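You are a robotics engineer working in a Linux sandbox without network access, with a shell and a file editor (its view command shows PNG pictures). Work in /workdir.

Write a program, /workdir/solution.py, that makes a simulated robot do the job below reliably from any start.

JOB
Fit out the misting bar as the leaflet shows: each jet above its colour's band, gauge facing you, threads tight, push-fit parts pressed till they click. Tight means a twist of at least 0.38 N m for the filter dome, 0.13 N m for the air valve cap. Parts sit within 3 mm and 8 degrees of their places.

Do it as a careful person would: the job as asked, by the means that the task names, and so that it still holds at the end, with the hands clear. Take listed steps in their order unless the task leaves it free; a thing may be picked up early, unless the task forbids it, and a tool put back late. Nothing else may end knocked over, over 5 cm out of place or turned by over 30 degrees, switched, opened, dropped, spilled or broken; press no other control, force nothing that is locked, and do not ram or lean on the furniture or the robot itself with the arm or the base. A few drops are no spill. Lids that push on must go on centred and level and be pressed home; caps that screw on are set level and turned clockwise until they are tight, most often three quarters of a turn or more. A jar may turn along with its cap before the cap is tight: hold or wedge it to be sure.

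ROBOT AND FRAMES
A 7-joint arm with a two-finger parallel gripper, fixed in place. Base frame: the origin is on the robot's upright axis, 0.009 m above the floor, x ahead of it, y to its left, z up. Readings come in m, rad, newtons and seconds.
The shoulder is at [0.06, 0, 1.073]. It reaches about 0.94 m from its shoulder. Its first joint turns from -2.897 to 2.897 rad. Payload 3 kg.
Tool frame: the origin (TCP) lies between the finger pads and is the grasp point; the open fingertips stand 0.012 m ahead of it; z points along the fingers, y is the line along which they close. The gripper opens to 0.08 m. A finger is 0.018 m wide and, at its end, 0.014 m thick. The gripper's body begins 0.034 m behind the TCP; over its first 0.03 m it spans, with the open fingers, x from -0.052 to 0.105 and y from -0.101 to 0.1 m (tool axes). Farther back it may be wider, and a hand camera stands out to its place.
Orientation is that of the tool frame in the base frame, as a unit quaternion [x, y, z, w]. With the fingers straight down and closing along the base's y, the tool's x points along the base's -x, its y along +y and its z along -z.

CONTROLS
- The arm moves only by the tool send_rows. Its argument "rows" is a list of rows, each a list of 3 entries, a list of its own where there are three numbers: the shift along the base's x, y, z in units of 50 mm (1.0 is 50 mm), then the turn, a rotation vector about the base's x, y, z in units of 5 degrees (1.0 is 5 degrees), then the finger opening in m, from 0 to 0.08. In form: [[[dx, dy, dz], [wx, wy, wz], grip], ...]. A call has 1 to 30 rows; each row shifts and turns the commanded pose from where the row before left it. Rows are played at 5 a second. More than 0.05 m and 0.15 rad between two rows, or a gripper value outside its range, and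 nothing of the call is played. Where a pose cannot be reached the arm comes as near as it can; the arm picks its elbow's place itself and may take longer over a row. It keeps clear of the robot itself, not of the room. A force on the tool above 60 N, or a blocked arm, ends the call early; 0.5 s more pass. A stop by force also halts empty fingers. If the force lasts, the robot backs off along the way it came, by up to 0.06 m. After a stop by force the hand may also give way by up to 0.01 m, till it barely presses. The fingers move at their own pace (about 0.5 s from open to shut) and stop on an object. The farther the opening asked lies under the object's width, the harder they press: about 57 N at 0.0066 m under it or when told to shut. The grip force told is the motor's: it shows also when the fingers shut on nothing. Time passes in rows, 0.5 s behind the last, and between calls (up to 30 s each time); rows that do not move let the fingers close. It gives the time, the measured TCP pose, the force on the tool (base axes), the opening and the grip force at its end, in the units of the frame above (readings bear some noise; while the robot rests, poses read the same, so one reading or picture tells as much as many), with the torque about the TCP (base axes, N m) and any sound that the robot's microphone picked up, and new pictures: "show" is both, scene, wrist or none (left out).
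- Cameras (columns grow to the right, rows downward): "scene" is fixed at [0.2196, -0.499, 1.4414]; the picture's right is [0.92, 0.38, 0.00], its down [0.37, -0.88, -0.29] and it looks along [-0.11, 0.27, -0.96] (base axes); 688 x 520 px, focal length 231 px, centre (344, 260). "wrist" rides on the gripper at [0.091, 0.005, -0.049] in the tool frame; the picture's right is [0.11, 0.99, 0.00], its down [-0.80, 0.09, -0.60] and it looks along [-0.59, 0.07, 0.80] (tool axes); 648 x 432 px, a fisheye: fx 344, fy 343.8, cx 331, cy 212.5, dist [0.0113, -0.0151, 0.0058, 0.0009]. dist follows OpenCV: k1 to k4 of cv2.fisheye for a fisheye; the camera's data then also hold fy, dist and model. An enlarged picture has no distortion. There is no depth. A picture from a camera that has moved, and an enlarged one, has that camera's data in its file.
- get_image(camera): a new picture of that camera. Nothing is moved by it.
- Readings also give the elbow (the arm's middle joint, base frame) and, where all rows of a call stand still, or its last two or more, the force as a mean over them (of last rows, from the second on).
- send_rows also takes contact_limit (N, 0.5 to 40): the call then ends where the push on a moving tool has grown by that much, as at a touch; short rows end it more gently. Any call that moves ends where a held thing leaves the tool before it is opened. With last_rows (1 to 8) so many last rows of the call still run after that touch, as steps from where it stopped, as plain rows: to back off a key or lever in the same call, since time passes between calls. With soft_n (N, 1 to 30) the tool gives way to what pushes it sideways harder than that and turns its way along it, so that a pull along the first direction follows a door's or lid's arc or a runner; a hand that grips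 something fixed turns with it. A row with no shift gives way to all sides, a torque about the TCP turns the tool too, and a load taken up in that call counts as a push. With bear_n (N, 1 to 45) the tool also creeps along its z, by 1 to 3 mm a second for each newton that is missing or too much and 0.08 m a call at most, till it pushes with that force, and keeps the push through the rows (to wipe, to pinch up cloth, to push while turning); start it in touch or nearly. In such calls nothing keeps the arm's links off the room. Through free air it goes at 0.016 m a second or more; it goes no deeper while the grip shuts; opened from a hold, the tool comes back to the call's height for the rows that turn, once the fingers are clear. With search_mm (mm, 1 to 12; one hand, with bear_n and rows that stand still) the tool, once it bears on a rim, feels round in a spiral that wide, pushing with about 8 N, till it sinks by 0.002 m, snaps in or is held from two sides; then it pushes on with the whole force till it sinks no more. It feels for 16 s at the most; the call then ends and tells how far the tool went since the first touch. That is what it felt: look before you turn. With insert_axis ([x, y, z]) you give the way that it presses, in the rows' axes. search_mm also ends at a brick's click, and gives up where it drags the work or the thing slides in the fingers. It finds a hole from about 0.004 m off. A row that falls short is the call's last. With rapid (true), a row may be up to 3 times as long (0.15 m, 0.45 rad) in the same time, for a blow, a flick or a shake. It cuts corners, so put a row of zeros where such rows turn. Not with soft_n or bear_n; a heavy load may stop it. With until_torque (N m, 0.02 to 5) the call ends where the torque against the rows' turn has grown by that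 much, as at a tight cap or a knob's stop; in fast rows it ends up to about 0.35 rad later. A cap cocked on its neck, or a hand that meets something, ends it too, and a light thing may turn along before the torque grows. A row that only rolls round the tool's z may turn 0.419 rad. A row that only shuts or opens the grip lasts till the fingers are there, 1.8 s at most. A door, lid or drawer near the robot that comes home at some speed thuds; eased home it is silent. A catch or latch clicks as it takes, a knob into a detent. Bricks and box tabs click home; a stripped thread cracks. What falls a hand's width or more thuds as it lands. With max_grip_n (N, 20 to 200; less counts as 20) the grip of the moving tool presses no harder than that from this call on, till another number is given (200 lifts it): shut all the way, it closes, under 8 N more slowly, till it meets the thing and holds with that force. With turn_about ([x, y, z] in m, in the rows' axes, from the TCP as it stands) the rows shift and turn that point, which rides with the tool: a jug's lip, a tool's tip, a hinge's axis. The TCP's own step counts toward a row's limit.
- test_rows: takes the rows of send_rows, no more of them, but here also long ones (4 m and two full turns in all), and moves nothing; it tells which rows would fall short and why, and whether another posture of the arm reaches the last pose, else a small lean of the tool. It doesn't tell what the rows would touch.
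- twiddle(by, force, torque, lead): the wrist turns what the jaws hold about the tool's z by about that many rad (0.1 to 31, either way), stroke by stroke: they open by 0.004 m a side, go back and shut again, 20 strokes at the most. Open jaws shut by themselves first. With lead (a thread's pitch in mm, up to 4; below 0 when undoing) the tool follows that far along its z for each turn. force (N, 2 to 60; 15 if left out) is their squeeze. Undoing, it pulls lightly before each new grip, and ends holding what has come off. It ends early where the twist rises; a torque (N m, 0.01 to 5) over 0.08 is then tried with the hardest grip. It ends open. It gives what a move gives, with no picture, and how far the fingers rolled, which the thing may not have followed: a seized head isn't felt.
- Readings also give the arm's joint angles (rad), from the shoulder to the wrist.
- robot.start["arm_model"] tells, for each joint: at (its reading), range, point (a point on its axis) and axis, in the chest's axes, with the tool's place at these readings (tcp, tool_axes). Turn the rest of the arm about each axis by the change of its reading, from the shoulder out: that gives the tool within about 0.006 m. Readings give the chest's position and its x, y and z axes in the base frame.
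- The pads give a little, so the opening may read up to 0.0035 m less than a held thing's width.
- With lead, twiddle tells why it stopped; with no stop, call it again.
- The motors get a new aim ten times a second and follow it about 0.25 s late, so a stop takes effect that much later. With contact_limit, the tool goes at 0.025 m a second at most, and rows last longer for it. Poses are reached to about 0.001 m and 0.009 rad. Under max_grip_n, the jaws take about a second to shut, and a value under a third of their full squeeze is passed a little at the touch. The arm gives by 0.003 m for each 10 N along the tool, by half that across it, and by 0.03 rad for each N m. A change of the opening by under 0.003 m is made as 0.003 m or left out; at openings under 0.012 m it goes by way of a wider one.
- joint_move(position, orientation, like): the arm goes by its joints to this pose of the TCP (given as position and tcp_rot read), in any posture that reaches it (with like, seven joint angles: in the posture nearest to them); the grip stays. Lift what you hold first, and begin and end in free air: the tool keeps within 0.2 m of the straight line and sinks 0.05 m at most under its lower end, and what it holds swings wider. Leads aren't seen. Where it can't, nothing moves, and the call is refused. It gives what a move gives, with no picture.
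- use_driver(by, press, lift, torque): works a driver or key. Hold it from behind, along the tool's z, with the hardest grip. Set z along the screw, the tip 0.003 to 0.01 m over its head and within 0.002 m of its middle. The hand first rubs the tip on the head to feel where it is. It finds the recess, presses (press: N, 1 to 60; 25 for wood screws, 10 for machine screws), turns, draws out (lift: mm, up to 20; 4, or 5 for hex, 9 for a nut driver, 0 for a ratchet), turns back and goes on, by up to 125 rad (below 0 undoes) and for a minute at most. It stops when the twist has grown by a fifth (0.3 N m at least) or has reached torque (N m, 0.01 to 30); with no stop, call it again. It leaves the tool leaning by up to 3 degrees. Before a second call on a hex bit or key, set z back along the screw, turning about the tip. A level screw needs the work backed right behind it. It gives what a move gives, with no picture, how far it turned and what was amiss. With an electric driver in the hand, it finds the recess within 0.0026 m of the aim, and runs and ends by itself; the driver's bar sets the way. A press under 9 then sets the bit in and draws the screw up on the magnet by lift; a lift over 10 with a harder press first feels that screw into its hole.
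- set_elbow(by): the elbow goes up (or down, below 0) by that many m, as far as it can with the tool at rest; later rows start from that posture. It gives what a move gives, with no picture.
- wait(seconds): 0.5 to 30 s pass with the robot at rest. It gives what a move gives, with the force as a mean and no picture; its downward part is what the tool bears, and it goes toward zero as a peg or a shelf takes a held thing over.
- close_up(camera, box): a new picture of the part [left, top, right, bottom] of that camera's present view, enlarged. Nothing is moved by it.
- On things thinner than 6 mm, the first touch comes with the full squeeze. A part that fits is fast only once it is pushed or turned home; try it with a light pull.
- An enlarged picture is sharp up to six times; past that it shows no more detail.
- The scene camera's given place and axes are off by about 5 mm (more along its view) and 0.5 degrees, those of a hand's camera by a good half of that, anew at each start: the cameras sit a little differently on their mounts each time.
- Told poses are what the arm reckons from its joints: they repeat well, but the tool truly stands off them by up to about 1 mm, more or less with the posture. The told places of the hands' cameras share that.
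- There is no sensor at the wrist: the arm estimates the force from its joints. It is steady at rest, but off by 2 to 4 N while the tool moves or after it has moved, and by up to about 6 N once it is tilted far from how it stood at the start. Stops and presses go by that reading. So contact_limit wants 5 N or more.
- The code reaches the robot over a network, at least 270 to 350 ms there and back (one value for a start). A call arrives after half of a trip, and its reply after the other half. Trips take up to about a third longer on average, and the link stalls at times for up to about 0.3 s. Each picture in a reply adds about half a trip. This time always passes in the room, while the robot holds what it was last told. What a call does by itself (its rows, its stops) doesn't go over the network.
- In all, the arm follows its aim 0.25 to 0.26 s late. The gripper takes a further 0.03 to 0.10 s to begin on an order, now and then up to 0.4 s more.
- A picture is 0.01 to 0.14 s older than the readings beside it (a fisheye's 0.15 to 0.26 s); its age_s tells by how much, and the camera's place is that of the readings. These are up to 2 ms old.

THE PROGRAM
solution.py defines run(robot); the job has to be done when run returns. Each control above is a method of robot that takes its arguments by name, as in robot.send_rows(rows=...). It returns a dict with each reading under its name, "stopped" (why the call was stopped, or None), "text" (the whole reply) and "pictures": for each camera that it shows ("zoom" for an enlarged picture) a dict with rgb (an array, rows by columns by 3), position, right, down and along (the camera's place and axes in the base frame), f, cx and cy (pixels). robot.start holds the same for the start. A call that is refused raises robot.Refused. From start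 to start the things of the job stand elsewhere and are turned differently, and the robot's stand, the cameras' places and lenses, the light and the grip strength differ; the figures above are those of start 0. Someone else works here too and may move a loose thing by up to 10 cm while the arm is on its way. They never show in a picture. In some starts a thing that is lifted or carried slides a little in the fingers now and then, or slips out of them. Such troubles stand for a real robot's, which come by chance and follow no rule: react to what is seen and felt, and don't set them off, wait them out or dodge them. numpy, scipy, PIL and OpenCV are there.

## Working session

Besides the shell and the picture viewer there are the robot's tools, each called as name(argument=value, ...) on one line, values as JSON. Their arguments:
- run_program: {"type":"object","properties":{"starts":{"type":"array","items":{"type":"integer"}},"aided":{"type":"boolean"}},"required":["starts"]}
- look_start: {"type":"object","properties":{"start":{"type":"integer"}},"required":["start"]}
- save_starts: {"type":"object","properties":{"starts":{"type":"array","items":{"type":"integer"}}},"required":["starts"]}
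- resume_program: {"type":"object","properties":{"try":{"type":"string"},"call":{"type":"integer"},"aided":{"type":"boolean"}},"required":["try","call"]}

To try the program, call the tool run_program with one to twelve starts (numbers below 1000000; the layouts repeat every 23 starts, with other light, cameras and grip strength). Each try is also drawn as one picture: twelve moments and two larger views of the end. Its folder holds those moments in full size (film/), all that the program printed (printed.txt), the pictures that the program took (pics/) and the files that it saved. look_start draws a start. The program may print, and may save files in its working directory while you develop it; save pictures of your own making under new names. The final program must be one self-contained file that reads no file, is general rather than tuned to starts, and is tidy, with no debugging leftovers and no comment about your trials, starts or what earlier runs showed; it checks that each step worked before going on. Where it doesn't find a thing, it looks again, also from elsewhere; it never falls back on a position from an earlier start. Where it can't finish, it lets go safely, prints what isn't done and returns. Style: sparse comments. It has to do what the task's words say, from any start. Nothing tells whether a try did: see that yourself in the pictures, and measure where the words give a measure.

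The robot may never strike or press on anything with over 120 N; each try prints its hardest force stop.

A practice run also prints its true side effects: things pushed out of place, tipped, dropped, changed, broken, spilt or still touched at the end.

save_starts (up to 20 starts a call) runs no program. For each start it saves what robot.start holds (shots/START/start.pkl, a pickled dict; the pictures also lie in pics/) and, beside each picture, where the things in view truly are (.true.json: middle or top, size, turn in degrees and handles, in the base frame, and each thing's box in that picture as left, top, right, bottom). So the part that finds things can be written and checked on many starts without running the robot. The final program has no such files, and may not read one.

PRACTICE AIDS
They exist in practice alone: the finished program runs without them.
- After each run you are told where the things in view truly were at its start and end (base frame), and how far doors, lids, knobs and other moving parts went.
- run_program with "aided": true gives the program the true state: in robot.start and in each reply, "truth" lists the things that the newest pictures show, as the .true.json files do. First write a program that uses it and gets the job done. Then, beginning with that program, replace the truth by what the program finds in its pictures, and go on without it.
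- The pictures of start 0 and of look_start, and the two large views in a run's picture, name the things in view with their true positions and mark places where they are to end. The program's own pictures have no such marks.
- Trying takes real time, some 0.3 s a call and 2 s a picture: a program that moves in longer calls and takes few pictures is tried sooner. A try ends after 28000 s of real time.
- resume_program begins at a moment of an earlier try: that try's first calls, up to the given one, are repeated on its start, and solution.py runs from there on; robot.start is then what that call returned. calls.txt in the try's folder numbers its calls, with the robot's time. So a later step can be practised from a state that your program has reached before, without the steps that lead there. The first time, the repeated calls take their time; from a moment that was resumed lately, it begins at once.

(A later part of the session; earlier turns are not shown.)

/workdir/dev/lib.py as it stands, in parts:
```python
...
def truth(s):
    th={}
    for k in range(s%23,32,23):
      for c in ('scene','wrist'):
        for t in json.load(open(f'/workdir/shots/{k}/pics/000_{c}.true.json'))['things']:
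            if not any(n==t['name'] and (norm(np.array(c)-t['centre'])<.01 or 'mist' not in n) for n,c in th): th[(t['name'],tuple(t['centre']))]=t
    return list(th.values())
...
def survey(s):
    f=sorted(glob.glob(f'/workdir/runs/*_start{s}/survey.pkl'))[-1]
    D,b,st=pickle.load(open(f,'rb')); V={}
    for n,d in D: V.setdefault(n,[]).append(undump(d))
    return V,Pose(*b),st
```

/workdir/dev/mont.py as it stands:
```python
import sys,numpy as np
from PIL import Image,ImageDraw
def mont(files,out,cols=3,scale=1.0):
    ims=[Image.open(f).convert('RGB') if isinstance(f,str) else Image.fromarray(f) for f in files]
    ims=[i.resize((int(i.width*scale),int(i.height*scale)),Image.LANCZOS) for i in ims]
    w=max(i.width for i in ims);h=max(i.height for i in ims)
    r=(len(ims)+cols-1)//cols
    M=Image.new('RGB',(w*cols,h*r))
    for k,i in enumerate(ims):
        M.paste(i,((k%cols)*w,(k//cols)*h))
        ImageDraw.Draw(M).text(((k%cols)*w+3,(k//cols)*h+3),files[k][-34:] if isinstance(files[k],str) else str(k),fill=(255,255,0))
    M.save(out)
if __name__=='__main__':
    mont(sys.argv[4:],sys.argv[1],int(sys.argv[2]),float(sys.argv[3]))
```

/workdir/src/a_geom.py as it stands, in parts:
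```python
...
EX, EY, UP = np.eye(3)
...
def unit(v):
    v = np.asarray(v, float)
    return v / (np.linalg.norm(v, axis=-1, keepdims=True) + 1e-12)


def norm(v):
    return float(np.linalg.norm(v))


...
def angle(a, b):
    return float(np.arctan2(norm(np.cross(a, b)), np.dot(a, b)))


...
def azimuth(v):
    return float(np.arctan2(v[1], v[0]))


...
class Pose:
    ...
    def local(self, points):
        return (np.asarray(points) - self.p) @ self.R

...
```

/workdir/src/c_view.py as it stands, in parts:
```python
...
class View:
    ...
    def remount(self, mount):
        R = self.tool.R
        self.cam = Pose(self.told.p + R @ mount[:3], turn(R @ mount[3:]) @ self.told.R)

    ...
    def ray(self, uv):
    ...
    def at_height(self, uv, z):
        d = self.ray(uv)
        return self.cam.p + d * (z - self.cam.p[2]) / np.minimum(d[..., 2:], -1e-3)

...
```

View /tmp/a.png

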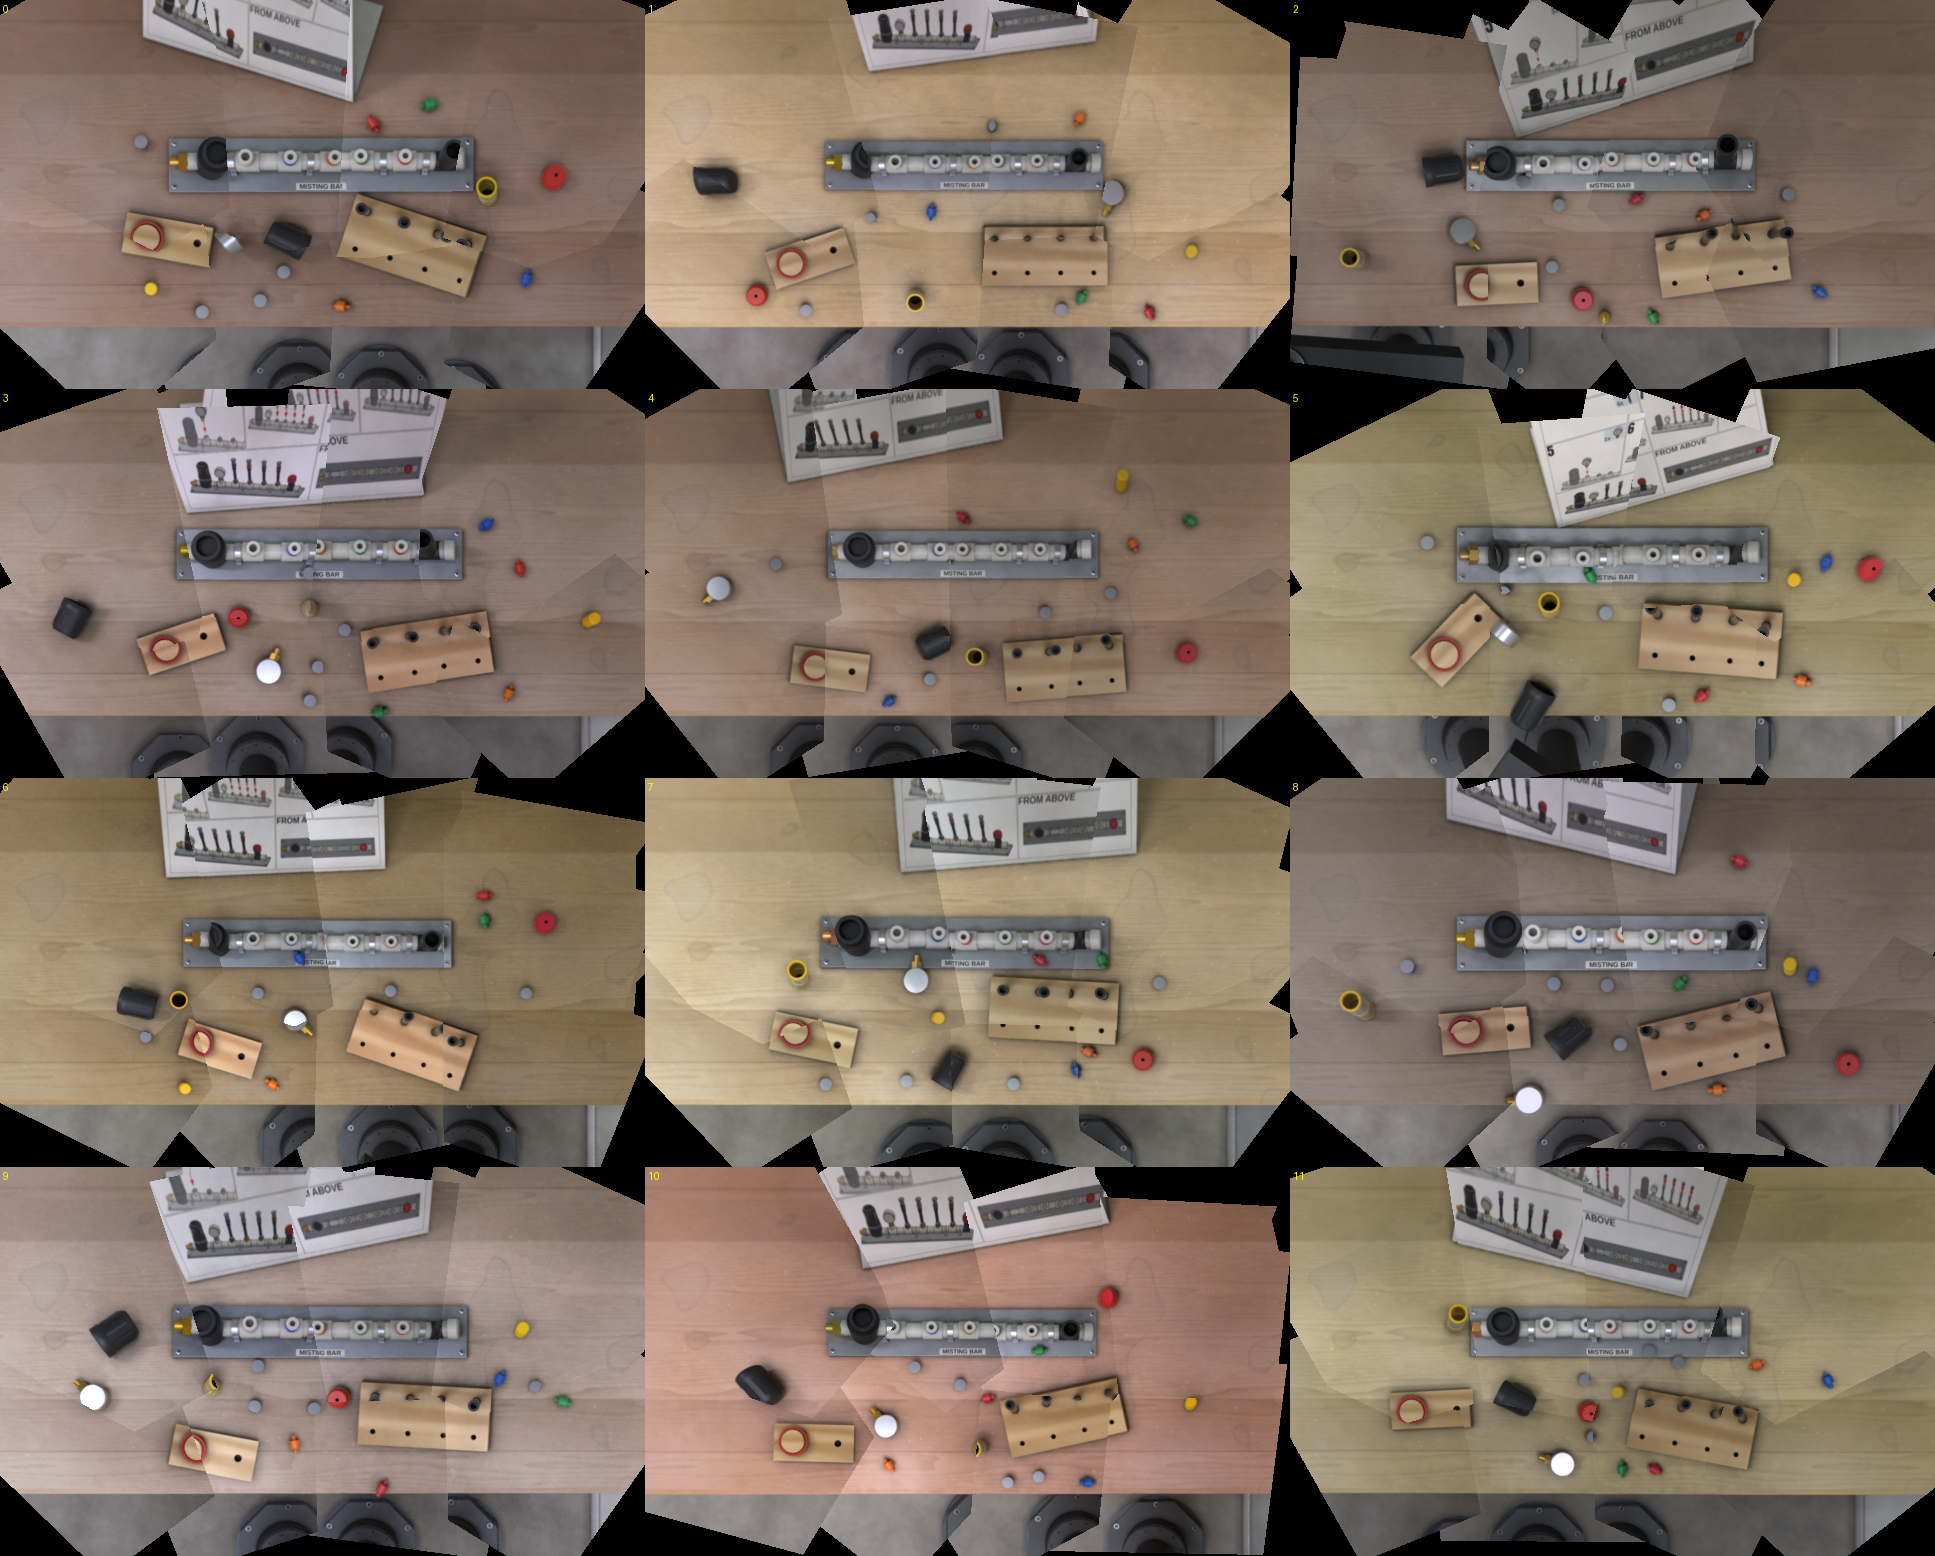

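View /tmp/b.png

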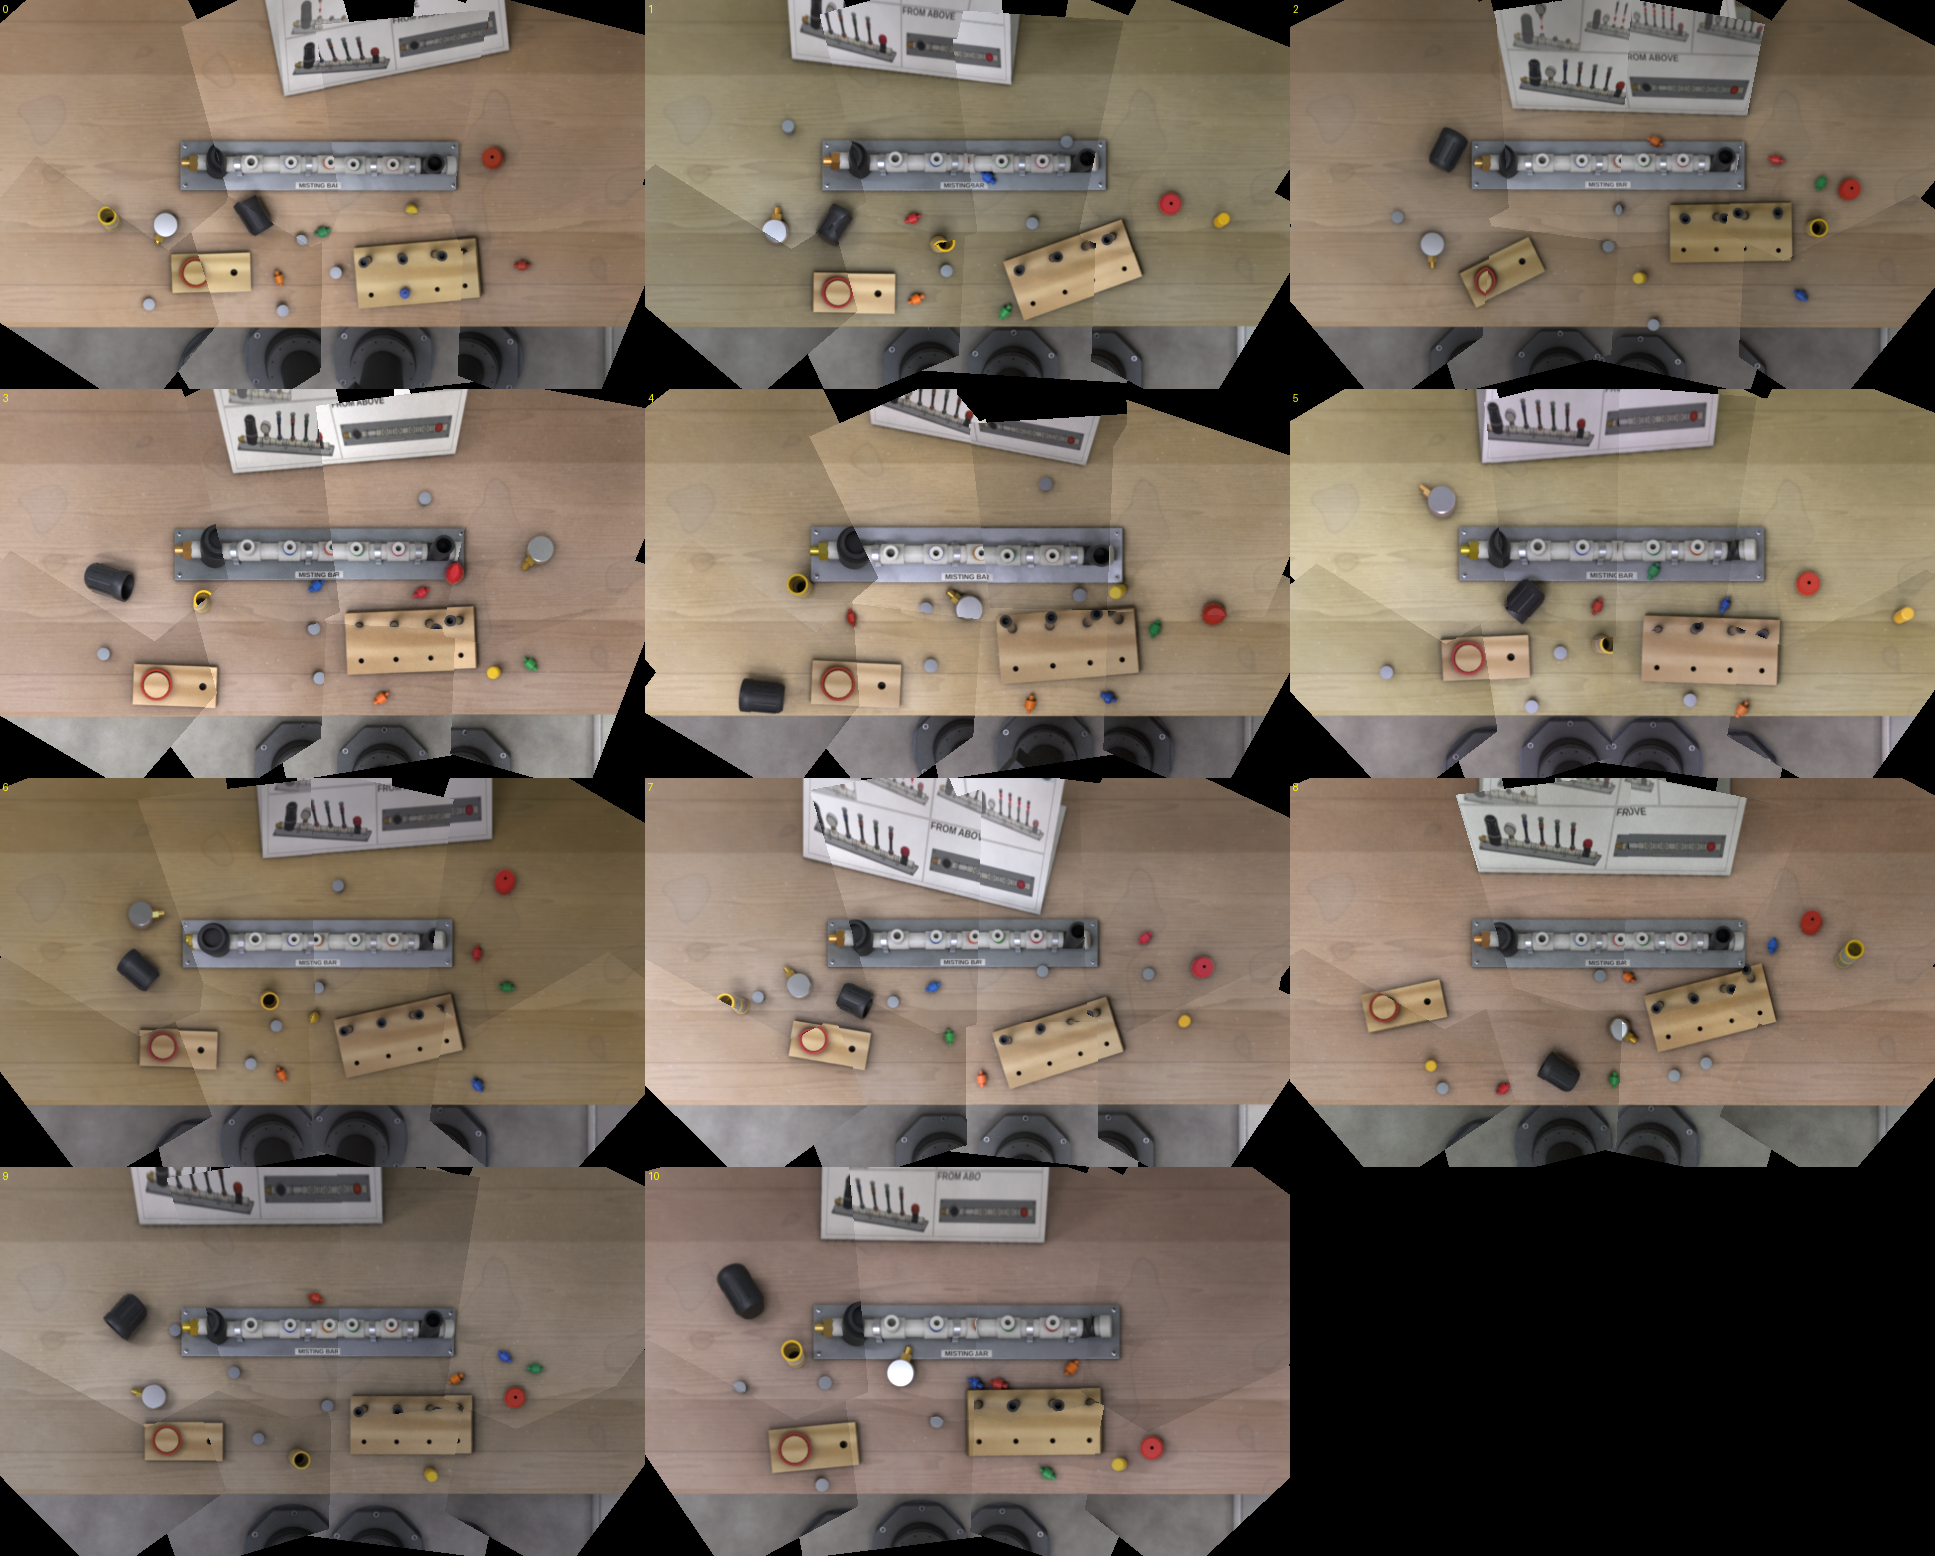

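```bash
cd /workdir/dev && cat >> lib.py <<'EOF'
def cal(s):
    V,_,st=survey(s); p,R,sc,mount=pickle.load(open('/workdir/dev/cal.pkl','rb'))[s]
    for vs in V.values():
        for v in vs: v.remount(mount)
    return V,Pose(p,R),sc,mount,st
EOF
python - <<'EOF'
from lib import *
V,bar,sc,m,st=cal(3); a=V['survey'][5].rgb
V,bar,sc,m,st=cal(0); b=V['survey'][7].rgb; c=V['survey'][6].rgb; d=V['top'][0].rgb
mont([a,b,c,d],'/tmp/a.png',2,.9)
for s in range(23):
    for t in truth(s):
        if not any(k in t['name'] for k in('mist r','mist s','jet','ring','float','cartr','dome','cap','gauge')): 
            V,bar,sc,m,st=cal(s); print(s,t['name'],bar.local(t['centre']).round(3),t['size'],t['tilt'],round(t['yaw']-np.degrees(azimuth(bar.R[:,0]))),t['foot_top_z'])
EOF
```

```text
(no output)
```

View /tmp/a.png

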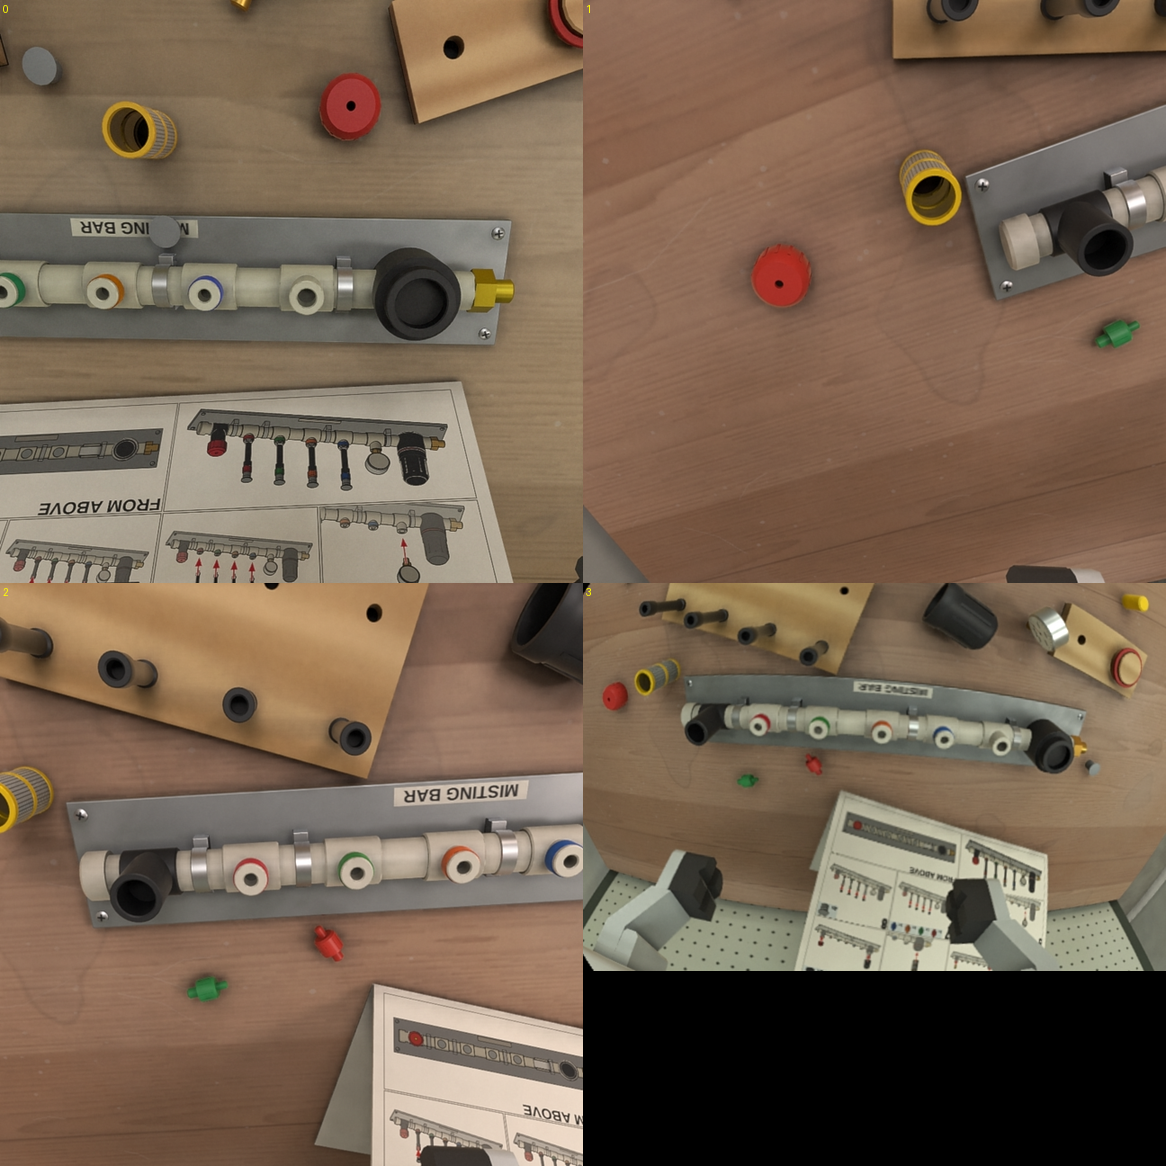

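```bash
cd /workdir/dev && python - <<'EOF'
from lib import *
def lean(v,z,c,f,s):
    C=v.at_height(np.array(c)/.9,z); F=v.at_height(np.array(f)/.9,z); n=unit(F-C); d=v.ray(np.array(s)/.9); P=v.cam.p+d*((C-v.cam.p)@n)/(d@n)
    print((P-C).round(3),'lean from vertical',np.degrees(angle(P-C,UP)),norm(F-C))
V,bar,sc,m,st=cal(0); lean(V['survey'][6],bar.p[2],(374,985-583),(580,1028-583),(370,1160-583))
lean(V['top'][0],bar.p[2],(841-583,791-583),(1047-583,853-583),(797-583,965-583))
V,bar,sc,m,st=cal(3); lean(V['survey'][5],bar.p[2],(461,381),(0,404),(512,580))
mont([cal(s)[0]['over'][-1].rgb for s in (2,5,19,14)]+[survey(s)[2]['pictures']['scene']['rgb'] for s in (2,5)],'/tmp/a.png',3,.8)
EOF
```

```text
[ 0.039 -0.064  0.117] lean from vertical 32.55091453499654 0.18889494898064033
[ 0.067 -0.108  0.206] lean from vertical 31.74871604761853 0.3970568471076771
[0.039 0.066 0.128] lean from vertical 30.960110156077473 0.3592750059364793
```

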